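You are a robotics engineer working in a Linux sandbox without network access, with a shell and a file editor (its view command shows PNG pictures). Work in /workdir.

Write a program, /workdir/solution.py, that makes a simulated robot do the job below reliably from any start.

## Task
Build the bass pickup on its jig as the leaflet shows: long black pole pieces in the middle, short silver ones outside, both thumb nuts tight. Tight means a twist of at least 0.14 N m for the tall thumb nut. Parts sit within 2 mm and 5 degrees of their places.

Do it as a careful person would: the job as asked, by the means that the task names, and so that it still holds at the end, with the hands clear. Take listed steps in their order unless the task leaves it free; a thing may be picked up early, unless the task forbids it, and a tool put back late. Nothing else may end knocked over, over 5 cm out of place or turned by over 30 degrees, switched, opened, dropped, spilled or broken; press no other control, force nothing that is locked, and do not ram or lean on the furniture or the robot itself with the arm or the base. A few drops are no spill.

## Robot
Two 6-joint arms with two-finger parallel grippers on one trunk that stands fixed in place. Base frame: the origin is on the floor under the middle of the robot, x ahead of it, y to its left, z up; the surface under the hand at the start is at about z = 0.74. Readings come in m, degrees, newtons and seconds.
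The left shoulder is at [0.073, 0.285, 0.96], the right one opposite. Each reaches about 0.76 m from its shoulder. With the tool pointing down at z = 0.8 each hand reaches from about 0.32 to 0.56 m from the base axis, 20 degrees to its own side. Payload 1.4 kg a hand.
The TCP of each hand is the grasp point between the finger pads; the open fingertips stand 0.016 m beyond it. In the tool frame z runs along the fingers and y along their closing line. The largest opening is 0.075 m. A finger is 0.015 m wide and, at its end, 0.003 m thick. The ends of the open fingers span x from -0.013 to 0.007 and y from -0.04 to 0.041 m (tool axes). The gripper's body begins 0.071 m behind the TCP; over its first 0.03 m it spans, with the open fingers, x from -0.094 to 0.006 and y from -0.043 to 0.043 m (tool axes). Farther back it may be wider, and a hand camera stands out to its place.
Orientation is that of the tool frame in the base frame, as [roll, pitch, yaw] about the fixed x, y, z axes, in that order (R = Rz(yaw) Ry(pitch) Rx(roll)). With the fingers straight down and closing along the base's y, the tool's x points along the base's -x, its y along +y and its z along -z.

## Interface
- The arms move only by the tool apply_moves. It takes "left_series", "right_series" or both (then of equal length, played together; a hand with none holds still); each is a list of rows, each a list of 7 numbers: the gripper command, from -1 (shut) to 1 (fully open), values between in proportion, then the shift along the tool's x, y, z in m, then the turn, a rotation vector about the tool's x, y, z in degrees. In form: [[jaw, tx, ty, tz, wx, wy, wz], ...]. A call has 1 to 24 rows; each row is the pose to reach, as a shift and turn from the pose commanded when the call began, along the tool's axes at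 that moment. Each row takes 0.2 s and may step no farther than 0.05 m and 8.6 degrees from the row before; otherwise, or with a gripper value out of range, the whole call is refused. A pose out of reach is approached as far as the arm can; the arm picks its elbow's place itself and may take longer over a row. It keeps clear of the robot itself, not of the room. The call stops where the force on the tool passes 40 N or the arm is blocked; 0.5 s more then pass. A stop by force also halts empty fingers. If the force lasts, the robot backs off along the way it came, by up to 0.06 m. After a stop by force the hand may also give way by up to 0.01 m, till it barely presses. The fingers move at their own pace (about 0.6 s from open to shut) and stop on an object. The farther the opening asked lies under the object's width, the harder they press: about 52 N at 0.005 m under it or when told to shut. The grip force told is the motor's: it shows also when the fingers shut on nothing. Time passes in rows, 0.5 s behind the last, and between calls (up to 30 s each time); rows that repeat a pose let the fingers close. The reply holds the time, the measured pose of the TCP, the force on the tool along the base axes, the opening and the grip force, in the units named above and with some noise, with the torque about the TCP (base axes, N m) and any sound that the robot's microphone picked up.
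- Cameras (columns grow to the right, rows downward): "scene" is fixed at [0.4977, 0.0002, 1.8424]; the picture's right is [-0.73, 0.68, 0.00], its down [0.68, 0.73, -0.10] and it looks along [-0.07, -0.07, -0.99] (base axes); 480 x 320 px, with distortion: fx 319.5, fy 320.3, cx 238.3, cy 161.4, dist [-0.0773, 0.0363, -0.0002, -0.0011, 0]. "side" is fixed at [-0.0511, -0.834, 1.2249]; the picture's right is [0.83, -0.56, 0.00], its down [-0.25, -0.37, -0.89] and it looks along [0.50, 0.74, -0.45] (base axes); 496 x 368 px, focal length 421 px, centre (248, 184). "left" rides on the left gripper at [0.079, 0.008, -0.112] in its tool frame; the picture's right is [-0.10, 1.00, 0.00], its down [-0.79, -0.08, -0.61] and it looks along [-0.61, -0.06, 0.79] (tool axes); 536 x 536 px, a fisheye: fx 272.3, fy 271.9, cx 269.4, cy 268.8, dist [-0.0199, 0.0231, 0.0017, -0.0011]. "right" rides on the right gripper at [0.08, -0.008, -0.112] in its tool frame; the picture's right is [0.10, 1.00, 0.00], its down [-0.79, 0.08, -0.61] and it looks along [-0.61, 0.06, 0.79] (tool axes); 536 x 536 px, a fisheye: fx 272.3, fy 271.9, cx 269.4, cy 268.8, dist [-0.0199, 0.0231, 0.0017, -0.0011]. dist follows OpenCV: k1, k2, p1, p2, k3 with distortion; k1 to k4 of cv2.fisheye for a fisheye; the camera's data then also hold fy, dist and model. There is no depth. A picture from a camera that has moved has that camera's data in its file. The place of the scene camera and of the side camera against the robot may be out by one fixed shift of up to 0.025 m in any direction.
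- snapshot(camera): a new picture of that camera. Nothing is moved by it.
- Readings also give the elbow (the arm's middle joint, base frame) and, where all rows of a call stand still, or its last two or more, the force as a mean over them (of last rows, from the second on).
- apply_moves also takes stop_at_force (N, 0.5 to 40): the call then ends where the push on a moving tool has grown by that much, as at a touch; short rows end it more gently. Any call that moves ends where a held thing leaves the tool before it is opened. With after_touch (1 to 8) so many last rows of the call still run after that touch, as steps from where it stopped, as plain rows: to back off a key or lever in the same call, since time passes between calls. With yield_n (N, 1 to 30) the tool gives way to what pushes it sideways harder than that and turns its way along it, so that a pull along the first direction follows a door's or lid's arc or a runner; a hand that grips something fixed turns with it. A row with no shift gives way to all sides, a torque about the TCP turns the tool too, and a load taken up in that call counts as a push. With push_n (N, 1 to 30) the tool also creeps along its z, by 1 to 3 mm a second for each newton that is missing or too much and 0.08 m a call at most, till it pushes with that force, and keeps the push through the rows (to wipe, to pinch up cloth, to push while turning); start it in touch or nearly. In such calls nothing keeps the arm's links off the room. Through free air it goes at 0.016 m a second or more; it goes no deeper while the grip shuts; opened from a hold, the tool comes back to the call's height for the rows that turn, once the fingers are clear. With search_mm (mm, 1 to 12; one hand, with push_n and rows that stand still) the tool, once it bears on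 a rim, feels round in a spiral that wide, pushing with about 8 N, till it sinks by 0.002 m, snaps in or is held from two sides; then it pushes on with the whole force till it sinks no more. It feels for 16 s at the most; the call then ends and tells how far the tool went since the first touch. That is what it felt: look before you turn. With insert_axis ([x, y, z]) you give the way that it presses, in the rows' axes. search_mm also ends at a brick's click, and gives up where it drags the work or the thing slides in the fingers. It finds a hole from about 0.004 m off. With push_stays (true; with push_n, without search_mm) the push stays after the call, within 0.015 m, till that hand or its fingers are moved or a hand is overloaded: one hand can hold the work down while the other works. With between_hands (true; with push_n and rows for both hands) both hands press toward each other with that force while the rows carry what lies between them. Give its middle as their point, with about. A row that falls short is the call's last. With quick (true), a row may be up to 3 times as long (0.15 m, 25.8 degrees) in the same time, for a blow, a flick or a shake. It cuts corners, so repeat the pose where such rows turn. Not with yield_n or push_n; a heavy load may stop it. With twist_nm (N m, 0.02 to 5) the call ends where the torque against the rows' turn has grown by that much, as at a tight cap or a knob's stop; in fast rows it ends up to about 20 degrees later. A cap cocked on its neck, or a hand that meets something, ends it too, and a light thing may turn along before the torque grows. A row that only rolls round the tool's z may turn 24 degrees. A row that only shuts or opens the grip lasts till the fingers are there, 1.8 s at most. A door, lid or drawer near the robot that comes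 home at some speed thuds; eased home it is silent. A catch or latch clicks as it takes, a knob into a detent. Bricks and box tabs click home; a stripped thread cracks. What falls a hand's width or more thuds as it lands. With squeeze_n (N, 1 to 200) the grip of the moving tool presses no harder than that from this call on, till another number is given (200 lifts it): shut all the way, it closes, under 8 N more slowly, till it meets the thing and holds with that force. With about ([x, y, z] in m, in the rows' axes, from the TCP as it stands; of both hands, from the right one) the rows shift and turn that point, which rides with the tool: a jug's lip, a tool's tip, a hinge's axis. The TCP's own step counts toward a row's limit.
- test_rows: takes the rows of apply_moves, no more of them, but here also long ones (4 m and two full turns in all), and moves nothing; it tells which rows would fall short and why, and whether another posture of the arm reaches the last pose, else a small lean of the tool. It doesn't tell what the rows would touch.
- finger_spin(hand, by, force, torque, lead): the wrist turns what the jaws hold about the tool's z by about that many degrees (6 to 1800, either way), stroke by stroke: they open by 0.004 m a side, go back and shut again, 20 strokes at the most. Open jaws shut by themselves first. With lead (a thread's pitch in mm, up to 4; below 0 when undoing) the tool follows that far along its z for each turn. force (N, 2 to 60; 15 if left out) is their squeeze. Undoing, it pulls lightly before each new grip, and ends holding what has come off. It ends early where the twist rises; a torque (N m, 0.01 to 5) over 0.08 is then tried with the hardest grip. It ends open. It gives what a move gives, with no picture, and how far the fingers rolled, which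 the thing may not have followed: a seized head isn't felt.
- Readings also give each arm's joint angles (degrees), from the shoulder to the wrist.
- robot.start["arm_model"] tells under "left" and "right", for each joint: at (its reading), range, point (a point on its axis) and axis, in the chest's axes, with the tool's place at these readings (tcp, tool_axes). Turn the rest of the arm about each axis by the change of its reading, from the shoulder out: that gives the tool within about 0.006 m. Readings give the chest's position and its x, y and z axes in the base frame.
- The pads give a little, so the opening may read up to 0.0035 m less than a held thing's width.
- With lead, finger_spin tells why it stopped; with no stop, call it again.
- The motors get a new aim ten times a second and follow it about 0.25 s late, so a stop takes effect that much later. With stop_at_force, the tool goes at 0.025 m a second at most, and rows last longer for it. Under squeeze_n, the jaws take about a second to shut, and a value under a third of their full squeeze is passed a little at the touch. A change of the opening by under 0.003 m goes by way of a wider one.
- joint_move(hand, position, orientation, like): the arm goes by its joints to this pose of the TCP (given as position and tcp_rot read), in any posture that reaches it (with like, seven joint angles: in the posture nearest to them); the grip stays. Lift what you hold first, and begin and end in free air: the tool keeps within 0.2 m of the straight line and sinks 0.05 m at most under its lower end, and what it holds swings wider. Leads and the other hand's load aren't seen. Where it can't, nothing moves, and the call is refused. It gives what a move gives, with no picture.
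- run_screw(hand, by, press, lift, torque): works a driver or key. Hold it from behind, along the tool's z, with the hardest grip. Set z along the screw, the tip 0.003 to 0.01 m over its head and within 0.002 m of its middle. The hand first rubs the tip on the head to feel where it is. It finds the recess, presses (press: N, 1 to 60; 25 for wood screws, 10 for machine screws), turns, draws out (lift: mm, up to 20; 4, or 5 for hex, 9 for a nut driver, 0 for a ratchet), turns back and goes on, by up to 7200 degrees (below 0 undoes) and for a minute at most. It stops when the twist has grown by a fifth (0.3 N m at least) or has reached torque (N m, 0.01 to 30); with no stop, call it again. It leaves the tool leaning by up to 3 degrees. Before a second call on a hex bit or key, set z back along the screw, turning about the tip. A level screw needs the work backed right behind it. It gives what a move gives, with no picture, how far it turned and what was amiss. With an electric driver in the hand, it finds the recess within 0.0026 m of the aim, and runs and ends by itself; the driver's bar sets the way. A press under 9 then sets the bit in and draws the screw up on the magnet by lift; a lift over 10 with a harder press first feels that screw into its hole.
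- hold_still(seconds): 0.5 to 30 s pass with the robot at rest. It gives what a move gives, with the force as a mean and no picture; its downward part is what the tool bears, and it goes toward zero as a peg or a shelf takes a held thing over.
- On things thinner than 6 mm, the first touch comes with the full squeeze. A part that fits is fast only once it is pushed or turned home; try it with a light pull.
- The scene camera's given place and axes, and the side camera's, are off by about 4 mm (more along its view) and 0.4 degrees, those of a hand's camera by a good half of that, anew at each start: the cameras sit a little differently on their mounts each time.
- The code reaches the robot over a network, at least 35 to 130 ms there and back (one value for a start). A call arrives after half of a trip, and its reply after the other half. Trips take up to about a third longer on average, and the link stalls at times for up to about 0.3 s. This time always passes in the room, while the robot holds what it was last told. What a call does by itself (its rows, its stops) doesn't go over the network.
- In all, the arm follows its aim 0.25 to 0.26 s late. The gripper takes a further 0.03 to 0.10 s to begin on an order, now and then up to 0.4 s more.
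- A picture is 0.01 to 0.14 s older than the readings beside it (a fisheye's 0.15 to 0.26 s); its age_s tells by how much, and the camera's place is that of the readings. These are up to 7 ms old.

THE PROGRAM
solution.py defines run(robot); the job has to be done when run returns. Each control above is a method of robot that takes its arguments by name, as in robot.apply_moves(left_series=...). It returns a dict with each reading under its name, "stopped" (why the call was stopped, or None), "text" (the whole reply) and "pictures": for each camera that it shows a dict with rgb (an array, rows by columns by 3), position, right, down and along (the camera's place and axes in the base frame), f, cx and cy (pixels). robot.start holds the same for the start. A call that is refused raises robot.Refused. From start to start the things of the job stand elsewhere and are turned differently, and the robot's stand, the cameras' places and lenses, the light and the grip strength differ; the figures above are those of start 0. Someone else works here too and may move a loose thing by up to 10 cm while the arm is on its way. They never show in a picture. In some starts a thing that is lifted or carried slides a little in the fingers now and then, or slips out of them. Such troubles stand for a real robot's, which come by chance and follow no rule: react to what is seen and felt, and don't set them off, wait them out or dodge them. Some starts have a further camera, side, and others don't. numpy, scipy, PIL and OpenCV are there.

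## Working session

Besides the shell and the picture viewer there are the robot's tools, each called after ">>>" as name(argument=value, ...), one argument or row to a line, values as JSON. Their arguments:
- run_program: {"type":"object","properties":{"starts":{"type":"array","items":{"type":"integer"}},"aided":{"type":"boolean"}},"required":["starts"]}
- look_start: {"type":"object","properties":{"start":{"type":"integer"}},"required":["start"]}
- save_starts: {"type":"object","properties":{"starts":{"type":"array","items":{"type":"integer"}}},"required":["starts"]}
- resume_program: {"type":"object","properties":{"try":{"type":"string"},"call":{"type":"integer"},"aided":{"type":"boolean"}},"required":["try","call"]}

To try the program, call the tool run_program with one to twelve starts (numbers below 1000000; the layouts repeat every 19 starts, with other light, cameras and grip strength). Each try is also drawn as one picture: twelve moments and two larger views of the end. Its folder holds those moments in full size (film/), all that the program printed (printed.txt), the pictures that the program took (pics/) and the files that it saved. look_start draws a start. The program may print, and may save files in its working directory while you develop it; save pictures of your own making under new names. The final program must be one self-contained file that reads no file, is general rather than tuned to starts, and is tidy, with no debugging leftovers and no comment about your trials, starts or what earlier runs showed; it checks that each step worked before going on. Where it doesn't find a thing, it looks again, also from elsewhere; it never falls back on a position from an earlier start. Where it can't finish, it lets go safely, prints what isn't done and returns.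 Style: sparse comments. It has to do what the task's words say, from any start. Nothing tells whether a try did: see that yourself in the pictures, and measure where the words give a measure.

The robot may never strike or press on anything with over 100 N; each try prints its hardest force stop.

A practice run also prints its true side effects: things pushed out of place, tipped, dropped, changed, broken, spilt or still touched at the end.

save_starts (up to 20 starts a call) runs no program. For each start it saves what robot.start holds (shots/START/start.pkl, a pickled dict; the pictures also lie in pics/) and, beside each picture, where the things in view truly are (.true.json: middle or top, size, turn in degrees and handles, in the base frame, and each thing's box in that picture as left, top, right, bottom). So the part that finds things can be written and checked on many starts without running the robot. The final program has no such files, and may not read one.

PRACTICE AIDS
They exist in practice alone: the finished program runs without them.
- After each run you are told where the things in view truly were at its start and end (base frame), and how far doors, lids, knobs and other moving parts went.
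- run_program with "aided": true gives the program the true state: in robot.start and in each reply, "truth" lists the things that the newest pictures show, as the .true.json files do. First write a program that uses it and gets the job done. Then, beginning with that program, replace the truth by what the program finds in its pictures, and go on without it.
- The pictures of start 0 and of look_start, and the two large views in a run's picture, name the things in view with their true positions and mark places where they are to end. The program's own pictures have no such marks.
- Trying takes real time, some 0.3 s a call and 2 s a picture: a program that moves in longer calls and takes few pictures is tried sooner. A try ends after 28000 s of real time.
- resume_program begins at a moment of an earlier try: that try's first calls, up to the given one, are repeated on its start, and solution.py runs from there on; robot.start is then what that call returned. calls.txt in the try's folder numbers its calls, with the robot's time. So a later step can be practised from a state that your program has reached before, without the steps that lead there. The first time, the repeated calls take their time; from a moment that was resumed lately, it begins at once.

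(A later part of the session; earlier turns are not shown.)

```bash
cd /workdir; cat src/c_view.py
```

```text
# ---------------------------------------------------------------- pictures

class View:
    """A picture with its lens; T is the camera's pose in the room."""

    def __init__(self, picture):
        self.rgb = np.asarray(picture["rgb"], np.float32)
        self.focal = np.array([picture["f"], picture.get("fy", picture["f"])])
        self.centre = np.array([picture["cx"], picture["cy"]])
        self.dist = np.r_[picture.get("dist", []), np.zeros(5)]
        self.fisheye = picture.get("model") == "fisheye"
        u, _, vt = np.linalg.svd(np.array([picture["right"], picture["down"], picture["along"]], float).T)
        self.T = frame(picture["position"], u @ vt)
        self.slopes = {}

    def lens(self, p):
        x, y, z, k = p[..., 0], p[..., 1], p[..., 2], self.dist
        if self.fisheye:
            r = np.hypot(x, y) + 1e-12
            a = np.arctan2(r, z)
            s = a * a
            scale = a * (1 + s * (k[0] + s * (k[1] + s * (k[2] + s * k[3])))) / r
            return np.stack([x * scale, y * scale], -1) * self.focal + self.centre
        z = np.maximum(z, 1e-3)
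        x, y = x / z, y / z
        s = x * x + y * y
        scale = 1 + s * (k[0] + s * (k[1] + s * k[4]))
        u = x * scale + 2 * k[2] * x * y + k[3] * (s + 2 * x * x)
        v = y * scale + 2 * k[3] * x * y + k[2] * (s + 2 * y * y)
        return np.stack([u, v], -1) * self.focal + self.centre

    def rays(self, uv):
        x = (uv - self.centre) / self.focal
        a = np.linalg.norm(x, axis=-1, keepdims=True)
        return np.concatenate([unit(x) * np.sin(a), np.cos(a)], -1)

    def within(self, uv, border=4):
        rows, cols = self.rgb.shape[:2]
        ok = (uv >= border).all(-1) & (uv[..., 0] < cols - 1 - border) & (uv[..., 1] < rows - 1 - border)
        if self.fisheye:
            ok &= np.linalg.norm(uv - self.centre, axis=-1) < 1.1 * self.focal[0] - border
        return ok

    def sample(self, uv, image=None, how=cv2.INTER_CUBIC):
        image = self.rgb if image is None else image
        return cv2.remap(image, np.ascontiguousarray(uv, np.float32), None, how, borderMode=cv2.BORDER_REPLICATE)

    def slope(self, blur):
        """The colour gradient's tensor, scaled so that all clear edges count alike."""
        if blur not in self.slopes:
            image = cv2.GaussianBlur(np.sqrt(self.rgb + 8), (0, 0), blur)
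            gx, gy = (cv2.Sobel(image, -1, *d, ksize=1) for d in ((1, 0), (0, 1)))
            xx, xy, yy = (cv2.transform(a * b, np.ones((1, 3))) for a, b in ((gx, gx), (gx, gy), (gy, gy)))
            self.slopes[blur] = np.dstack([xx, xy, yy]) / (xx + yy + (0.9 / blur) ** 2)[..., None]
        return self.slopes[blur]


class Outline:
    """The edge points of a shape that a picture can show, in the shape's own frame."""

    def __init__(self, view, shape, pose, screens=()):
        """pose takes the shape to the camera; screens are (shape, pose in the camera) that may hide it."""
        self.view = view
        p, t, out = shape.edges(inv(pose)[:3, 3])
        probe = apply(pose, p + out * 0.12 * MM)
        keep = view.within(view.lens(probe))
        for other, T in screens:
            back = inv(T)
            keep[keep] = ~other.blocks(apply(back, probe[keep]), back[:3, 3], 0.8 * MM * isinstance(other, Jaws))
        self.p, self.t = p[keep], t[keep]

    def project(self, pose):
        """Pixels, their normals, and how the pixels move with a twist of the shape."""
        p, e = apply(pose, self.p), 1e-5
        uv = self.view.lens(p)
        by_shift = np.stack([self.view.lens(p + e * pose[:3, k]) - uv for k in range(3)], -1) / e
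        by_turn = np.cross(self.p[:, None, :], by_shift)
        t = unit(np.einsum("nij,nj->ni", by_shift, self.t))
        return uv, np.c_[t[:, 1], -t[:, 0]], np.concatenate([by_shift, by_turn], -1)

    def reach(self, pose, cov):
        """How many pixels the edges may be off."""
        J = self.project(pose)[2]
        return np.sqrt(np.einsum("nia,ab,nib->", J, cov, J) / len(J))

    def search(self, pose, cov, tries):
        """The pose within cov whose edges lie best on the picture's, by narrowing random search."""
        uv, n, J = self.project(pose)
        pick = RNG.permutation(len(uv))[:220]
        uv, n, J = uv[pick], n[pick], J[pick]
        weights = np.c_[n[:, 0] ** 2, 2 * n[:, 0] * n[:, 1], n[:, 1] ** 2].astype(np.float32)
        root = np.linalg.cholesky(cov)
        J = J @ root
        reach, axes = np.linalg.eigh(np.einsum("nia,nib->ab", J, J) / len(uv))
        reach = np.sqrt(np.maximum(reach, 1e-9))
        J = (J @ axes).reshape(-1, 6).T.astype(np.float32)
        x = RNG.normal(size=(tries, 6)) * 1.2
        x[0] = 0
        for blur in (3.0, 3.0, 2.0, 2.0, 1.2, 1.2, 1.2):
            if blur > 1.2 and reach[-1] < blur:
                continue
            at = uv.astype(np.float32) + (x.astype(np.float32) @ J).reshape(len(x), -1, 2)
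            score = np.einsum("hnk,nk->h", self.view.sample(at, self.view.slope(blur), cv2.INTER_LINEAR), weights)
            score = score / len(uv) - 0.004 * (x ** 2).sum(1)
            best = x[np.argsort(-score)[:int(tries / 100 * blur)]]
            noise = RNG.normal(size=(tries // 3, 6)) * np.minimum(0.5 * blur / reach, 0.6)
            x = np.vstack([best, best[RNG.integers(len(best), size=len(noise))] + noise])
        return pose @ twist(root @ axes @ x[0])

    def profiles(self, uv, n, reach):
        """Offsets along the normals and the sharp edges' strength at each."""
        s = np.arange(-reach - 0.5, reach + 0.51, 0.25)
        line = uv[:, None] + s[None, :, None] * n[:, None]
        t = np.c_[-n[:, 1], n[:, 0]][:, None]
        colour = sum(self.view.sample(line + k * t) for k in (-0.8, 0, 0.8)) / 3
        step = np.linalg.norm(colour[:, 4:] - colour[:, :-4], axis=-1)
        return s[2:-2], step / np.sqrt(colour[:, 2:-2].mean(-1).clip(0) + 30)

    def peaks(self, uv, n, reach):
        s, g = self.profiles(uv, n, reach)
        a, b, c = g[:, :-2], g[:, 1:-1], g[:, 2:]
        top = (b > a) & (b >= c)
        where = s[1:-1] + 0.125 * (a - c) / np.where(top, a - 2 * b + c, -1)
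        strength = np.where(top, b * b / (b * b + 1.0), 0) * (b / (g.max(1, keepdims=True) + 1e-6)) ** 0.5
        order = np.argsort(-strength, 1)[:, :3]
        return np.take_along_axis(where, order, 1), np.take_along_axis(strength, order, 1)

    def refine(self, pose, prior, cov, widths):
        """Draws the edges onto the picture's. Gives the pose, its covariance and each point's weight."""
        uv, n, J = self.project(pose)
        J = np.einsum("ni,nia->na", n, J)
        where, strength = self.peaks(uv, n, 2 * widths[0])
        info, offset, x = np.linalg.inv(cov), untwist(inv(prior) @ pose), np.zeros(6)
        rows = np.arange(len(uv))
        for width in np.repeat(widths, 2):
            w = strength * np.exp(-0.5 * ((where - (J @ x)[:, None]) / width) ** 2)
            k = w.argmax(1)
            w, target = w[rows, k], where[rows, k]
            A = J.T * w / EDGE_NOISE ** 2
            x = np.linalg.solve(A @ J + info, A @ target - info @ offset)
        self.weight, self.miss = w, target - J @ x
        return pose @ twist(x), np.linalg.inv(A @ J + info), w


EDGE_NOISE = 1.0
RNG = np.random.default_rng(0)


Match = collections.namedtuple("Match", "pose cov quality outline")


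def fit(view, shape, prior, cov, screens=(), tries=1200, guess=None):
    """The shape's pose in the camera, its covariance, and the share of its edges that were found."""
    pose = prior if guess is None else guess
    for stage in range(4):
        outline = Outline(view, shape, pose, screens)
        if len(outline.p) < 12:
            return Match(prior, cov, 0.0, outline)
        if stage < 2:
            reach = outline.reach(pose, cov)
            if reach > (1.0, 6.0)[stage]:
                pose = outline.search(pose, cov * (1, 3 / reach)[stage] ** 2, int(tries * np.clip(reach / 5, 0.4, 4)))
        else:
            pose, after, weight = outline.refine(pose, prior, cov, ((2, 1.4, 1, 0.7, 0.5), (1, 0.7, 0.5, 0.4))[stage - 2])
    return Match(pose, after, float(weight.mean()), outline)


class Template:
    """The edges that a part shows from above when it rests in one way, for a search over the table."""

    def __init__(self, shape, rest, height, cell, yaws=(0, 180)):
        self.rest, self.z, self.cell = rest, height * MM, cell * MM
        p, t, _ = shape.edges(apply(inv(rest), UP * 5))
        p, t = apply(rest, p), t @ rest[:3, :3].T
        keep = (np.abs(t[:, 2]) < 0.5) & (np.abs(p[:, 2] - self.z) < 8 * MM)
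        self.p = p[keep, :2] / self.cell
        way = np.exp(2j * np.arctan2(t[keep, 0], -t[keep, 1]))
        weight = 1 / (1 + 0.9 * (way * way.mean().conj()).real)
        self.taps = way.conj() * weight / weight.sum()
        self.half = int(np.linalg.norm(self.p, axis=1).max()) + 2
        self.yaws = np.arange(*yaws, 1.7 / self.half / DEG)

    def field(self, view, mask, xs, ys):
        """The picture's edge directions on a grid at the template's height, and how well it shows each cell."""
        camera = view.camera().T
        grid = np.stack(np.broadcast_arrays(xs[:, None], ys, TABLE + self.z), -1)
        p = apply(inv(camera), grid).astype(np.float32)
        uv = view.lens(p)
        image = cv2.GaussianBlur(np.sqrt(view.sample(uv, how=cv2.INTER_LINEAR) + 8), (0, 0), 0.8)
        gx, gy = (cv2.Sobel(image, -1, *d, ksize=1) for d in ((0, 1), (1, 0)))
        xx, xy, yy = (cv2.transform(a * b, np.ones((1, 3))) for a, b in ((gx, gx), (gx, gy), (gy, gy)))
        near = 0.25 ** 2 / np.einsum("ijk,ijk->ij", p, p)
        weight = view.sample(uv, mask, cv2.INTER_LINEAR) * near ** 3 * ((camera[2, 3] - TABLE) / 0.25) ** 3
        return (xx - yy + 2j * xy) / (xx + yy + 0.15) * weight, weight

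    def spots(self, views, masks, box, count, blur=0.7):
        """The best places within the box (x0, x1, y0, y1), as (score, frame)."""
        pad = self.half * self.cell
        xs, ys = (np.arange(a - pad, b + pad + self.cell, self.cell) for a, b in (box[:2], box[2:]))
        size = fft.next_fast_len(len(xs)), fft.next_fast_len(len(ys))
        field, weight = np.zeros(size, np.complex64), np.full(size, 0.01, np.float32)
        for view, mask in zip(views, masks):
            camera = view.camera().T
            i, j = (np.flatnonzero(np.abs(axis - camera[k, 3]) < 1.3 * (camera[2, 3] - TABLE) + 0.05)
                    for k, axis in enumerate((xs, ys)))
            if min(len(i), len(j)) > 4:
                f, w = self.field(view, mask, xs[i], ys[j])
                field[i[0]:i[-1] + 1, j[0]:j[-1] + 1] += f
                weight[i[0]:i[-1] + 1, j[0]:j[-1] + 1] += w
        spectrum = ndimage.fourier_gaussian(fft.fft2(field / weight), blur)
        best, turned = np.full(size, -1, np.float32), np.zeros(size, np.float32)
        for yaw in self.yaws:
            kernel = np.zeros(size, np.complex64)
            i, j = np.round(self.p @ rot("z", yaw)[:2, :2].T).astype(int).T
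            np.add.at(kernel, (-i, -j), self.taps * np.exp(-2j * yaw * DEG))
            score = fft.ifft2(spectrum * fft.fft2(kernel)).real
            turned[score > best] = yaw
            best = np.maximum(best, score)
        inner = np.s_[self.half:len(xs) - self.half, self.half:len(ys) - self.half]
        best, turned, found = best[inner].copy(), turned[inner], []
        for _ in range(count):
            i, j = np.unravel_index(best.argmax(), best.shape)
            T = frame((xs[i + self.half], ys[j + self.half], TABLE), rot("z", turned[i, j]))
            found.append((float(best[i, j]), T @ self.rest))
            cv2.circle(best, (int(j), int(i)), max(6, self.half // 2), -1, -1)
        return found


def lying(radius, length, slope=0.0):
    """A round part on its side; the radius is that of its lower end."""
    T = frame(UP * radius * MM * np.cos(slope * DEG), rot("y", 90 - slope))
    return shifted(T, [-length * MM / 2, 0, 0])


def templates(kind, *rests):
    return kind, [Template(SHAPES[kind], *rest) for rest in rests]


TEMPLATES = dict([
    templates("jig", (place(), JIG_TOP, 3, (55, 125))),
    templates("leaflet", (frame(UP * 0.132, rot("x", 70)), 0, 5, (-125, -55))),
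    templates("tray", (place(), 7, 3, (0, 360))),
    templates("rack", (place(), 12, 2.5)),
    templates("shell", (place(), 21.5, 2.5)),
    templates("plate", (place(), 3, 2.5)),
    templates("coil", (place(), 12.6, 2)),
    templates("bar", (place(), 6, 2)),
    templates("spacer", (place(), 6, 1.5)),
    templates("nut", (place(), 28.5, 1.5, (0, 1)), (lying(5.75, 28.5, 12.6), 9, 2, (0, 360))),
    templates("long pole", (place(), 27.5, 1.5, (0, 1)), (lying(4.75, 28), 5, 1.5)),
    templates("short pole", (place(), 24.5, 1.5, (0, 1)), (lying(4.75, 25), 5, 1.5))])
```

```bash
cd /workdir; cat src/d_world.py src/e_arm.py
```

```text
# ---------------------------------------------------------------- what is known

STATES = 312
PICTURE_ERROR = spread(0.06, 0.06, 0.05, 0.04)


class Pose:
    """A frame, and how it changes with the errors of all that is estimated."""

    def __init__(self, T, H):
        self.T, self.H = T, H

    def __matmul__(self, other):
        if isinstance(other, Pose):
            return Pose(self.T @ other.T, adjoint(inv(other.T)) @ self.H + other.H)
        return Pose(self.T @ other, adjoint(inv(other)) @ self.H)

    def inv(self):
        return Pose(inv(self.T), -adjoint(self.T) @ self.H)


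def known(T):
    return Pose(T, np.zeros((6, STATES)))


class World:
    """One Kalman filter over the arms' errors, the cameras' mounts and the things' poses."""

    def __init__(self):
        self.P = np.zeros((STATES, STATES))
        self.owners, self.things, self.used = [], [], 0
        self.cameras = collections.deque(Frame(self, np.eye(4), np.zeros((6, 6))) for _ in range(16))
        self.free = [Thing(self) for _ in range(26)]

    def allot(self, owner, cov):
        at = slice(self.used, self.used + len(cov))
        self.used = at.stop
        self.P[at, at] = cov
        self.owners.append(owner)
        return at

    def cov(self, pose):
        return pose.H @ self.P @ pose.H.T

    def learn(self, pose, before, T, after):
        """The pose, so far known within before, is found to be T within after."""
        gain = np.linalg.solve(before, pose.H @ self.P).T
        change = gain @ untwist(inv(pose.T) @ T)
        self.P -= gain @ (before - after) @ gain.T
        self.P = (self.P + self.P.T) / 2
        for owner in self.owners:
            owner.correct(change[owner.at])

    def assume(self, pose, T, cov):
        before = self.cov(pose) + PICTURE_ERROR * 0.01
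        gain = before @ np.linalg.inv(before + cov)
        self.learn(pose, before, pose.T @ twist(gain @ untwist(inv(pose.T) @ T)), before - gain @ before)

    def keep(self, view):
        """Makes a picture usable after its arm has moved on."""
        camera = self.cameras[0]
        self.cameras.rotate()
        camera.put(view.camera(), 0.0)
        view.camera = lambda: camera.pose
        return view

    def add(self, kind, pose, cov):
        thing = self.free.pop()
        thing.kind, thing.shape, thing.seat = kind, SHAPES[kind], None
        thing.put(pose, cov)
        self.things.append(thing)
        return thing

    def forget(self, thing):
        thing.put(known(np.eye(4)), 0.0)
        self.things.remove(thing)
        self.free.append(thing)

    @contextlib.contextmanager
    def supposing(self):
        """What is learnt within is unlearnt afterwards."""
        P, states = self.P.copy(), [dict(vars(owner)) for owner in self.owners]
        things, free = list(self.things), list(self.free)
        yield
        self.P, self.things, self.free = P, things, free
        for owner, state in zip(self.owners, states):
            vars(owner).update(state)

    def all(self, *kinds):
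        return [t for t in self.things if t.kind in kinds]

    def screens(self, camera, thing, T):
        """What may hide the thing at T in the camera."""
        back, centre = inv(camera.T), apply(T, thing.shape.middle)
        found = []
        for other in self.things:
            U = back @ other.T
            c = apply(U, other.shape.middle)
            if other is not thing and (
                    norm(unit(c) - unit(centre)) < 1.3 * (other.shape.radius / norm(c) + thing.shape.radius / norm(centre))):
                found.append((other.shape, U))
        return found

    def match(self, view, thing, slack=0.0, guess=None):
        seen = view.camera().inv() @ thing.pose
        before = self.cov(seen) + PICTURE_ERROR + slack
        screens = view.screens + self.screens(view.camera(), thing, seen.T)
        return seen, before, fit(view, thing.shape, seen.T, before, screens, guess=guess)

    def observe(self, view, thing, *slacks, least=0.35, guess=None):
        """Corrects the estimate by the thing's edges; the slacks say how it may have moved. Gives the quality."""
        seen, before, best = self.match(view, thing, guess=guess)
        taken = None
        for slack in slacks:
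            if best.quality < 0.72:
                wider = self.match(view, thing, slack)
                if wider[2].quality > max(best.quality + 0.06, least):
                    (seen, before, best), taken = wider, slack
        if best.quality < least:
            return best.quality
        if taken is not None:
            thing.loosen(taken)
        if (np.abs(untwist(inv(seen.T) @ best.pose)) > np.array([3, 3, 3, 1.5, 1.5, 1.5]) * UNITS).any():
            self.learn(seen, before, best.pose, before)
            seen = view.camera().inv() @ thing.pose
            before = self.cov(seen) + PICTURE_ERROR
            pose, after, _ = best.outline.refine(best.pose, seen.T, before, (0.7, 0.5, 0.4))
            best = best._replace(pose=pose, cov=after)
        self.learn(seen, before, best.pose, best.cov)
        return best.quality


class Frame:
    """An estimated frame, in the room or in a hand."""

    def __init__(self, world, T, cov):
        self.world, self.local, self.hand = world, T, None
        self.at = world.allot(self, cov)

    def correct(self, change):
        self.local = self.local @ twist(change)

    @property
    def pose(self):
        own = known(self.local)
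        own.H[:, self.at] = np.eye(6)
        return self.hand.pose @ own if self.hand else own

    @property
    def T(self):
        return self.hand.T @ self.local if self.hand else self.local

    def loosen(self, cov):
        self.world.P[self.at, self.at] += cov

    def put(self, pose, cov, hand=None):
        """From now on it is at this pose, give or take cov, and moves with the hand."""
        P = self.world.P
        pose = hand.pose.inv() @ pose if hand else pose
        across = pose.H @ P
        own = across @ pose.H.T + cov
        P[self.at], P[:, self.at] = across, across.T
        P[self.at, self.at] = own
        self.local, self.hand = pose.T, hand


class Thing(Frame):
    def __init__(self, world):
        super().__init__(world, np.eye(4), np.zeros((6, 6)))
        self.kind = self.shape = self.seat = None

    @property
    def centre(self):
        return apply(self.T, self.shape.middle)


# ---------------------------------------------------------------- the arms

LOWEST = np.array([-148, -88, 30, -88, 2, -118.0])
HIGHEST = np.array([173, 118, 175, 88, 178, 118.0])
WRIST = np.array([[0, 0, 1.0], [0, 1, 0], [-1, 0, 0]])
LINKS = [(0.02, 0, 0), (0, 0, 0.264), (0.245, 0, 0.06), (0.074, 0, 0), (0, 0, 0), (0.1663, 0, -0.044)]
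BACKLASH = np.array([0.16, 0.04, 0.02, 0.02, 0.08, 0.1])
FRICTION = np.array([0.4, 1.0, 0.9, 0.6, 0.5, 0.6])
NUDGE_ERROR = np.array([0.06, 0.1, 0.15, 0.08, 0.08, 0.1])
# What to expect, and how surely: each joint's offset, its give under load and its backlash, then the shoulder's pose.
ARM_ERRORS = np.array([np.r_[0, 0.5, -0.6, 0.5, 0, 0, 0, -0.7, -0.5, -6.4, -1, 0, np.zeros(10), -0.74, 0],
                       np.r_[0.5, 0.6, 0.6, 2.4, 1.7, 2.4, 0.01, 0.5, 1, 1.7, 2, 1, BACKLASH, 20, 20, 20, 0.25, 0.3, 0.01]])
SUBSETS = np.array(list(itertools.product((0, 1), repeat=6)), float)


def shoulder(side):
    return np.array([0.06, -0.3 * side, 0.96])


def forward(side, q):
    """The tool's frame, and its twist for a degree of each joint."""
    axes = np.array([(0, 0, side), (0, 1, 0), (0, 1, 0), (0, 1, 0), (0, 0, -side), (side, 0, 0)], float)
    R, p, lines = np.eye(3), shoulder(side), []
    for axis, angle, link in zip(axes, q - np.array([0, 0, 90, 0, 90, 0]), LINKS):
        lines.append(np.r_[p, R @ axis])
        R = R @ turn(axis * angle * DEG)
        p = p + R @ link
    R, lines = R @ WRIST, np.array(lines)
    return frame(p, R), np.c_[np.cross(lines[:, 3:], p - lines[:, :3]) @ R, lines[:, 3:] @ R].T * DEG


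def inverse(side, T):
    """Joint angles for one or many tool frames. Out of reach, the elbow comes out straight."""
    R = T[..., :3, :3]
    w = T[..., :3, 3] - R @ [0.044, 0, 0.1663] - shoulder(side)
    a = np.arctan2(w[..., 1], w[..., 0])
    c, s = np.cos(a)[..., None], np.sin(a)[..., None]
    M = R @ WRIST.T
    ahead, across = c * M[..., 0, :] + s * M[..., 1, :], c * M[..., 1, :] - s * M[..., 0, :]
    pitch = np.arctan2(-M[..., 2, 0], ahead[..., 0])
    x, z = np.hypot(w[..., 0], w[..., 1]) - 0.02 - 0.074 * np.cos(pitch), w[..., 2] + 0.074 * np.sin(pitch)
    d, upper, lower = np.hypot(x, z), 0.264, np.hypot(0.245, 0.06)
    lift = np.pi / 2 - np.arctan2(z, x) - np.arccos(np.clip((upper ** 2 + d * d - lower ** 2) / (2 * upper * d), -1, 1))
    elbow = np.arccos(np.clip((d * d - upper ** 2 - lower ** 2) / (2 * upper * lower), -1, 1)) + np.arctan2(0.06, 0.245)
    return np.stack([side * a, lift, elbow, pitch - lift - elbow + np.pi / 2,
                     np.pi / 2 - side * np.arcsin(np.clip(across[..., 0], -1, 1)),
                     side * np.arctan2(-across[..., 2], across[..., 1])], -1) / DEG


def downward(yaw, pitch=0.0):
    """Fingers down, closing level, their tips leaning toward the yaw by the pitch."""
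    return rot("z", yaw) @ rot("y", 180 - pitch)


def read_pose(reply, name):
    return frame(reply[name + "_position"], Rotation.from_euler("xyz", reply[name + "_tcp_rot"], degrees=True).as_matrix())


class Stuck(Exception):
    pass


class Arm:
    """Moves in true places; its joint readings are off by errors that the world's filter follows."""

    def __init__(self, robot, world, name):
        self.robot, self.world, self.name, self.side = robot, world, name, SIDE[name]
        self.error = ARM_ERRORS[0].copy()
        self.at = world.allot(self, np.diag(ARM_ERRORS[1] ** 2))
        self.friction = np.array([FRICTION, FRICTION])
        self.q, self.held, self.opening = None, None, 0.075
        ahead = frame((0.43, -0.3 * self.side, 0.8), downward(0))
        self.locate(inverse(self.side, ahead))
        world.assume(self.pose, shifted(ahead, [1.5 * MM, 0, 0]), sigmas(1.4, 1.2, 1.4, 99, 99, 99))
        self.q = None
        self.take(robot.start)
        self.sent = self.q.copy()
        view = View(robot.start["pictures"][name])
        self.mount = Frame(world, inv(read_pose(robot.start, name)) @ view.T, spread(2.3, 2.3, 0.15, 0.15))
        self.mount.hand = self

    def correct(self, change):
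        self.error = self.error + change
        self.locate(self.q)

    def locate(self, q):
        self.q = q
        by_error = np.c_[np.eye(6), np.diag(self.load(q)), np.eye(6)]
        at_shoulder = frame(shoulder(self.side))
        self.base = at_shoulder @ twist(self.error[18:] * UNITS) @ inv(at_shoulder)
        T, self.J = forward(self.side, q + by_error @ self.error[:18])
        self.T = self.base @ T
        self.pose = known(self.T)
        self.pose.H[:, self.at] = np.c_[self.J @ by_error, adjoint(inv(T) @ at_shoulder) * UNITS]

    def load(self, q):
        T, J = forward(self.side, q)
        return T[2, :3] @ (J[:3] + np.cross(J[3:].T, [0, 0, -0.1]).T) / DEG

    def take(self, reply):
        self.reply, self.width = reply, reply[self.name + "_gripper_width"]
        q = np.array(reply[self.name + "_joint angles"], float)[[0, 1, 3, 4, 5, 6]]
        T, J = forward(self.side, q)
        weight = 1 / (np.array([0.1] * 3 + [0.04] * 3) * UNITS)
        A = J * weight[:, None]
        q += np.linalg.solve(A.T @ A + np.eye(6) / 0.04 ** 2, A.T @ (untwist(inv(T) @ read_pose(reply, self.name)) * weight))
        if self.q is not None:
            moved, P, i = q - self.q, self.world.P, np.arange(self.at.start, self.at.stop)
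            self.error[12:18] = np.clip(self.error[12:18] - moved * (np.abs(moved) > 0.06), -BACKLASH, BACKLASH)
            keep = np.where(np.abs(moved) > 2 * BACKLASH + 0.1, 0, 0.8)
            P[i[12:18]] *= keep[:, None]
            P[:, i[12:18]] *= keep
            P[i[12:18], i[12:18]] += (0.3 * BACKLASH + 0.02) ** 2
            P[i[:6], i[:6]] += 0.006 ** 2 * (np.abs(moved) + np.abs(moved).mean())
        self.locate(q)

    def angles(self, T):
        """The joint readings at which the tool truly is at T."""
        q = inverse(self.side, inv(self.base) @ T)
        return q - self.error[:6] - self.error[6:12] * self.load(q)

    def margin(self, T):
        q = inverse(self.side, inv(self.base) @ T) - self.error[:6]
        return np.minimum(q - LOWEST, HIGHEST - q).min(-1)

    def play(self, rows, opening=None, **options):
        """Sends joint angles, a row for each."""
        self.opening = self.opening if opening is None else opening
        jaw = float(np.clip(self.opening / 0.0375 - 1, -1, 1))
        for i in range(0, len(rows), 24):
            part = np.clip(rows[i:i + 24], LOWEST - [0, 0, 12, 0, 0, 0], HIGHEST)
            back = inv(forward(self.side, self.sent)[0])
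            series = [[jaw, *map(float, untwist(back @ forward(self.side, q)[0]) / np.array([1] * 3 + [DEG] * 3))] for q in part]
            reply = self.robot.apply_moves(**{self.name + "_series": series}, **options)
            self.sent = part[-1]
            self.take(reply)
            if reply["stopped"]:
                self.sent = self.q.copy()
                raise Stuck(reply["stopped"])

    def steps(self, waypoints, speed=1.0):
        """Rows that lead through the waypoints, in steps that the robot takes."""
        way = np.array([self.sent, *waypoints])
        way = np.vstack([np.linspace(a, b, int(np.abs(b - a).max() / 3) + 2)[:-1] for a, b in zip(way, way[1:])] + [way[-1]])
        frames = [forward(self.side, q)[0] for q in way]
        x = np.array([untwist(inv(a) @ b) for a, b in zip(frames, frames[1:])])
        cost = np.maximum(np.linalg.norm(x[:, :3], axis=1) / 0.042, np.linalg.norm(x[:, 3:], axis=1) / (8 * DEG)) / speed
        done = np.r_[0, np.cumsum(cost + 1e-9)]
        at = np.linspace(0, done[-1], int(done[-1]) + 2)[1:]
        return np.stack([np.interp(at, done, way[:, j]) for j in range(6)], 1)

    def drag(self, direction):
        """How far the command has to lead for the joints to move."""
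        return np.where(direction > 0, self.friction[0], -self.friction[1]) * (direction != 0)

    def go(self, *frames, speed=1.0, opening=None):
        """Through the frames by the joints, leading each joint by its friction."""
        goals = [self.angles(T) for T in frames]
        rows = self.steps(goals, speed)
        last = goals[-1] - (goals[-2] if len(goals) > 1 else self.q)
        direction = np.sign(last) * (np.abs(last) > 0.3)
        lead = goals[-1] + self.drag(direction) * 0.85
        self.play([*rows[:-1], goals[-1], lead, lead, goals[-1]], opening)
        self.adapt(direction * (np.abs(last) > 2), goals[-1] - self.q, 0.3)

    def adapt(self, direction, short, rate):
        for k, sign in enumerate((1, -1)):
            change = np.clip(sign * short, -0.5, 0.5) * rate * (direction == sign)
            self.friction[k] = np.clip(self.friction[k] + change, 0.3 * FRICTION, 2.5 * FRICTION)

    def line(self, T, speed=0.5, opening=None):
        x = untwist(inv(self.T) @ T)
        count = int(norm(x[:3]) / 0.015) + 1
        self.go(*[self.T @ twist(x * (i + 1) / count) for i in range(count)], speed=speed, opening=opening)

    def nudge(self, change):
        """Small joint moves: a short kick frees a joint from its friction for a moment."""
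        direction = np.sign(change)
        change = change + (direction * BACKLASH + self.error[12:18]).clip(-2 * BACKLASH, 2 * BACKLASH) * (direction != 0)
        goal, drag, far = self.q + change, self.drag(direction), np.abs(change) > 0.55
        kick = np.where(far, goal + 0.85 * drag, self.q + drag + 2.5 * change)
        rows = [*self.steps([np.where(far, kick, self.q)])] * int(far.any())
        self.play([*rows, kick, goal, goal])
        self.adapt(direction * ~far, goal - self.q, 0.6)

    def best_nudge(self, miss, by_joint):
        """The joint moves that leave the least error, given that each moved joint lands a little off."""
        A = by_joint[None] * SUBSETS[:, None, :]
        size = (by_joint ** 2).sum(0)
        change = np.linalg.solve(A.transpose(0, 2, 1) @ A + np.diag(0.003 * size + 1e-6), (miss @ A)[..., None])[..., 0]
        left = ((change @ by_joint.T - miss) ** 2).sum(1)
        scatter = SUBSETS * NUDGE_ERROR ** 2 + np.minimum(0.35 * np.abs(change), 0.2) ** 2
        k = np.argmin(left + 0.6 * scatter @ size)
        return change[k] * SUBSETS[k]

    def settle(self, T, tolerance, tries=6):
        """Nudges the tool to T, within tolerances in mm and degrees along the room's axes."""
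        for _ in range(tries):
            weigh = np.kron(np.eye(2), self.T[:3, :3]) / (np.array(tolerance) * UNITS)[:, None]
            miss = weigh @ untwist(inv(self.T) @ T)
            change = self.best_nudge(miss, weigh @ self.J)
            if np.abs(miss).max() < 1 or not change.any():
                return
            self.nudge(change)

    def grip(self, opening, **options):
        self.play([self.sent] * 2, opening, **options)

    def view(self, picture=None):
        view = View(picture or self.robot.snapshot(camera=self.name)["pictures"][self.name])
        view.camera = lambda: self.mount.pose
        view.screens = [(Jaws(self.width), inv(self.mount.local))]
        return view

    def find_mount(self, view):
        """The fingers in the picture tell where the camera sits on the hand."""
        seen = self.mount.pose.inv() @ self.pose
        before = self.world.cov(seen) + spread(0.25, 0.25, 0.05, 0.05)
        best = fit(view, Jaws(self.width), seen.T, before, tries=3000)
        if best.quality > 0.6:
            self.world.learn(seen, before, best.pose, best.cov)
        return best.quality > 0.6
```

```bash
cd /workdir; cat src/f_plan.py src/g_find.py
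```

```text
# ---------------------------------------------------------------- grips

PAD = np.array([2.5, 0, 12]) * MM
FINGERTIP = np.array([(6.5, 0, 15.5), (-1, 0, 15.5)]) * MM
TRAVEL = 0.87
ROUND = tuple(range(0, 360, 15))

# The fingers' ways of closing on a part, its width there, and how high over its underside the fingertips stay.
Style = collections.namedtuple("Style", "yaws width tip")
STYLES = {
    "plate": [Style((0, 180), 59, 0.0)],
    "spacer": [Style((90, 270), 48, 0.8), Style((0, 180), 8, 0.8)],
    "bar": [Style((0, 180), 21, 1.0)],
    "coil": [Style((0, 180), 20.7, 1.5)],
    "long pole": [Style(ROUND, 9.5, 18.5)],
    "short pole": [Style(ROUND, 9.5, 16.0)],
    "shell": [Style((0, 180), 59.1, 7.0)],
    "nut": [Style(ROUND, 20, 21.0)],
}
Grip = collections.namedtuple("Grip", "cost arm style pitch yaw opening")


def grip_frame(style, yaw, pitch):
    """The tool in the part's frame."""
    R = downward(yaw, pitch)
    rise = ((PAD - FINGERTIP) @ R[2]).max()
    return frame(UP * (style.tip * MM + rise) - R @ PAD, R)


def hand_points(opening):
    """Points on the hand in the tool frame, and the room that each needs."""
    points = []
    for z, back, thick in ((15.5, -1, 2.6), (10, -3.5, 3.6), (4, -7, 4.6), (-4, -13, 6), (-12, -21, 7.4),
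                           (-26, -36, 13.5), (-42, -55, 20), (-56, -70, 27)):
        for share, side in itertools.product(np.linspace(0, 1, 3 if z > -10 else 6), (1, -1)):
            for y in (0, thick + (2.6 - thick) * share * 0.7):
                points.append((6.5 + (back - 6.5) * share, side * (opening / 2 + y), z, max(0, 4 - z) * 0.08))
    points += [(x, y, z, 6) for x in np.linspace(-94, 6, 6) for y in np.linspace(-47, 47, 6) for z in (-60, -100)]
    points += [(x, y, -112, 6) for x in (25, 45) for y in (-12, 12)] + [(80, y, -112, 20) for y in (-8, 8)]
    points = np.array(points) * MM
    return points[:, :3], points[:, 3]


def room_for(points, need, things):
    """The least clearance of points in the room, in mm."""
    room = 0.02
    for thing in things:
        local = apply(inv(thing.T), points)
        near = np.linalg.norm(local - thing.shape.middle, axis=1) < thing.shape.radius + 0.04
        if near.any():
            room = min(room, (thing.shape.clearance(local[near]) - need[near]).min())
    return min(room, (points[:, 2] - TABLE - need)[need > 0].min()) / MM


def strain(margin):
    return (np.maximum(0, 18 - margin) / 12) ** 2


def best_grip(world, arm, thing, style, pitch, T, seated=False):
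    """The best way for this hand to hold the thing at T with this pitch, or None."""
    tools = np.array([T @ grip_frame(style, yaw, pitch) for yaw in style.yaws])
    high = tools.copy()
    high[:, 2, 3] += 0.035
    margins = np.minimum(arm.margin(tools), arm.margin(high))
    others = [t for t in world.things if t is not thing and not t.hand]
    best = None
    for k in np.argsort(-margins):
        if margins[k] < 1 or best and strain(margins[k]) > best.cost:
            break
        for gap in (2.5,) if seated else (7, 4.5, 3):
            opening = min(style.width + 2 * gap, 75)
            points, need = hand_points(opening)
            points = apply(tools[k], points)
            beside = need > 0 if style.tip < 2 else need >= 0
            room = min(room_for(points[beside], need[beside], others), room_for(points + UP * 2 * MM, need, others))
            cost = strain(margins[k]) + (max(0, 4 - room) / 3) ** 2 + (0 if seated else (7 - gap) / 5)
            if room > 0.5 and (not best or cost < best.cost):
                best = Grip(cost, arm, style, pitch, style.yaws[k], opening * MM)
            if room > 4:
                break
    return best


def direct_way(world, arms, thing, T, goal, seated=True):
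    """The best pair of grips that takes the thing from T to the goal without letting go, or None."""
    best = None
    for pitch in (5, 10, 0, 15, -5, 20, -10, 25, -15, 30, 35, 40, 45):
        lean = ((pitch - 5) / 20) ** 2
        for arm, style in itertools.product(arms, STYLES[thing.kind]):
            if best and lean > best[0]:
                continue
            put = best_grip(world, arm, thing, style, pitch, goal, seated)
            take = put and best_grip(world, arm, thing, style, pitch, T)
            if take and (not best or lean + take.cost + put.cost < best[0]):
                best = lean + take.cost + put.cost, take, put
    return best


# ---------------------------------------------------------------- finding things

BENCH = (0.17, 0.80, -0.62, 0.68)
GRID = (np.mgrid[:90, :90][::-1].reshape(2, -1).T + 0.5) / 90
SLID = spread(4, 0.2, 0.2, 5)
TIPPED = spread(4, 7, 9, 5)
LEANING = ("plate", "bar", "coil", "shell")

# How many there are, the least quality of a find, and bounds on its brightness and warmth against the table's.
Looks = collections.namedtuple("Looks", "count least bright warm")
ANY = (-9, 9)
LOOKS = {"leaflet": Looks(1, 0.3, ANY, ANY), "tray": Looks(1, 0.42, ANY, ANY), "rack": Looks(1, 0.42, ANY, ANY),
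         "shell": Looks(1, 0.5, ANY, ANY), "plate": Looks(1, 0.48, ANY, ANY), "coil": Looks(2, 0.48, ANY, ANY),
         "spacer": Looks(2, 0.45, ANY, ANY), "nut": Looks(2, 0.45, ANY, ANY), "bar": Looks(1, 0.45, ANY, ANY),
         "long pole": Looks(4, 0.4, (-9, -0.6), (-9, 0.25)), "short pole": Looks(4, 0.33, (-0.6, 9), (-9, 0.25))}


def level_cov(T, xy, z, tilt, yaw):
    """A spread along the room's axes, for a frame that may lie on its side."""
    A = np.kron(np.eye(2), T[:3, :3].T)
    return A @ spread(xy, z, tilt, yaw) @ A.T


def around(point, radius):
    return point[0] - radius, point[0] + radius, point[1] - radius, point[1] + radius


class Finder:
    """Looks for things in a set of pictures."""

    def __init__(self, world, views):
        self.world, self.views = world, views
        self.masks = [self.clear_part(view) for view in views]
        for thing in world.things:
            self.explain(thing)

    @staticmethod
    def clear_part(view):
        rows, cols = view.rgb.shape[:2]
        uv = GRID * (cols, rows)
        jaws, T = view.screens[0]
        hidden = jaws.blocks(apply(inv(T), view.rays(uv) * 0.3), inv(T)[:3, 3], 2 * MM)
        mask = (view.within(uv, 8) & ~hidden).reshape(90, 90).astype(np.float32)
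        return cv2.resize(cv2.erode(mask, np.ones((2, 2))), (cols, rows))

    def explain(self, thing):
        """The edges of a known thing count for no other."""
        for view, mask in zip(self.views, self.masks):
            T = inv(view.camera().T) @ thing.T
            if thing.kind == "leaflet":
                rays = apply(inv(T), view.rays(GRID * mask.shape[::-1]) * 0.8)
                clear = ~thing.shape.blocks(rays, inv(T)[:3, 3], 6 * MM)
                mask *= cv2.resize(clear.reshape(90, 90).astype(np.float32), mask.shape[::-1]) ** 2
            for u, v in view.lens(apply(T, Outline(view, thing.shape, T).p)):
                cv2.circle(mask, (int(u + 0.5), int(v + 0.5)), 2, 0, -1)

    def weights(self, shape, T):
        """How well each picture shows a shape at T."""
        found = []
        for view in self.views:
            seen = inv(view.camera().T) @ T
            eye = inv(seen)[:3, 3]
            share = len(Outline(view, shape, seen, view.screens).p) / len(shape.edges(eye)[0])
            steep = (view.camera().T[2, 3] - T[2, 3]) / norm(eye)
            found.append((share > (0.2 if shape.radius > 0.2 else 0.45)) * share * steep * (0.25 / max(norm(eye), 0.2)) ** 2)
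        return np.array(found)

    def settle(self, kind, pose, cov):
        """Adds a thing near the pose and fits it to the best pictures. Gives it and its mean quality."""
        thing = self.world.add(kind, pose, cov)
        weights = self.weights(thing.shape, thing.T)
        order = [k for k in np.argsort(-weights)[:4] if weights[k] > max(0.05, 0.15 * weights.max())]
        quality = [self.world.observe(self.views[k], thing) for k in order]
        return thing, np.dot(quality, weights[order]) / (weights[order].sum() + 0.05)

    def rate(self, kind, pose, cov):
        with self.world.supposing():
            thing, quality = self.settle(kind, pose, cov)
            taken = any(overlap(thing, other) for other in self.world.things if other is not thing)
            rests = apply(thing.T, thing.shape.rims[:, :3])[:, 2].min() > TABLE - 0.005 and abs(
                tilt_of(thing.T) - tilt_of(pose.T)) < 32
            trace("     rate", thing, quality, taken, rests, self.colour(thing))
            return quality * (not taken and rests and self.coloured(thing)), kind, pose, cov

    def coloured(self, thing):
        return all(low < value < high for value, (low, high) in zip(self.colour(thing), LOOKS[thing.kind][2:]))

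    def colour(self, thing):
        """The brightness of its top against the table's, and how much warmer it is."""
        slab = max(thing.shape.slabs, key=lambda s: s.half.prod() * (s.z1 + 0.01))
        xy = slab.at + slab.half * np.array(list(itertools.product((-0.5, -0.2, 0.2, 0.5), repeat=2)))
        points = apply(thing.T, np.c_[xy, np.full(len(xy), slab.z1)]) if tilt_of(thing.T) < 45 else apply(
            thing.T, np.c_[xy / 2, np.linspace(0.2, 0.8, len(xy)) * slab.z1])
        a = np.linspace(0, 2 * np.pi, 40)
        ring = np.vstack([np.c_[thing.centre[:2] + (thing.shape.radius + r) * np.c_[np.cos(a), np.sin(a)], 0 * a + TABLE]
                          for r in (0.02, 0.05, 0.09)])
        found, weights = [], self.weights(thing.shape, thing.T)
        for k in np.argsort(-weights)[:3]:
            view = self.views[k]
            own, table = (view.lens(apply(inv(view.camera().T), p))[None] for p in (points, ring))
            own, table = np.median(view.sample(own)[0], 0), view.sample(table)[0][view.sample(table, self.masks[k])[0] > 0.5]
            if weights[k] > 0.05 and len(table) > 9:
                table = table[np.argsort(np.ptp(table, axis=1) / (table.mean(1) + 1) - table.mean(1) / 500)[:len(table) // 2]]
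                ratio = np.log((own.clip(0) + 8) / (np.median(table, 0) + 8))
                found.append((ratio.mean(), ratio[0] - ratio[2]))
        return np.median(found, 0) if found else np.zeros(2)

    def accept(self, options):
        quality, kind, *best = max(options, key=lambda option: option[0], default=(0, "nut"))
        if quality > LOOKS[kind].least:
            thing, _ = self.settle(kind, *best)
            self.explain(thing)
            trace("  found", thing, quality, *self.colour(thing))
            return thing

    def missing(self, kind):
        return LOOKS[kind].count - len(self.world.all(kind))

    def search(self, kind, box=BENCH):
        options, least = [], LOOKS[kind].least
        for template in TEMPLATES[kind]:
            for score, T in template.spots(self.views, self.masks, box, self.missing(kind) + 3):
                trace("    spot", score)
                options.append(self.rate(kind, known(T), level_cov(T, *((20, 1, 1, 3) if kind == "leaflet" else (3, 0.2, 0.2, 3)))))
                if kind in LEANING and options[-1][0] < 0.6:
                    leaning = self.rate(kind, known(raised(T, 7)), spread(6, 7, 12, 5))
                    options[-1] = leaning if leaning[0] > options[-1][0] + 0.06 else options[-1]
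                if sum(option[0] > least + 0.12 for option in options) >= self.missing(kind):
                    break
        while self.missing(kind) and self.accept(options):
            options = [self.rate(*option[1:]) for option in options if option[0] > least and self.missing(kind)]

    def search_holders(self):
        for rack, hole in itertools.product(self.world.all("rack"), RACK_HOLES):
            self.accept([self.rate(kind, rack.pose @ place(*hole, 5), spread(0.5, 0.2, 1, 0.1))
                         for kind in ("long pole", "short pole") if self.missing(kind)])
        for tray, x in itertools.product(self.world.all("tray"), (32.5, -32.5)):
            if self.missing("spacer"):
                self.accept([self.rate("spacer", tray.pose @ place(x, 63.6, 14), spread(1.5, 0.3, 0.5, 2))])

    def search_all(self, kinds=LOOKS, box=BENCH):
        for kind in kinds:
            if kind in ("spacer", "long pole", "short pole"):
                self.search_holders()
            if self.missing(kind):
                self.search(kind, box)


def overlap(a, b):
    """Whether the first thing lies where the second is."""
    high = a.shape.high
    p = apply(inv(b.T) @ a.T, np.array([(x, 0, z) for x in (-0.6, 0, 0.6) for z in (0.3, 0.7)]) * high)
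    holes = b.kind == "rack"
    inside = [(s.distance(p[:, :2], holes) < 0) & (p[:, 2] > s.z0) & (p[:, 2] < s.z1) for s in b.shape.slabs]
    return np.any(inside, 0).mean() > 0.4
```

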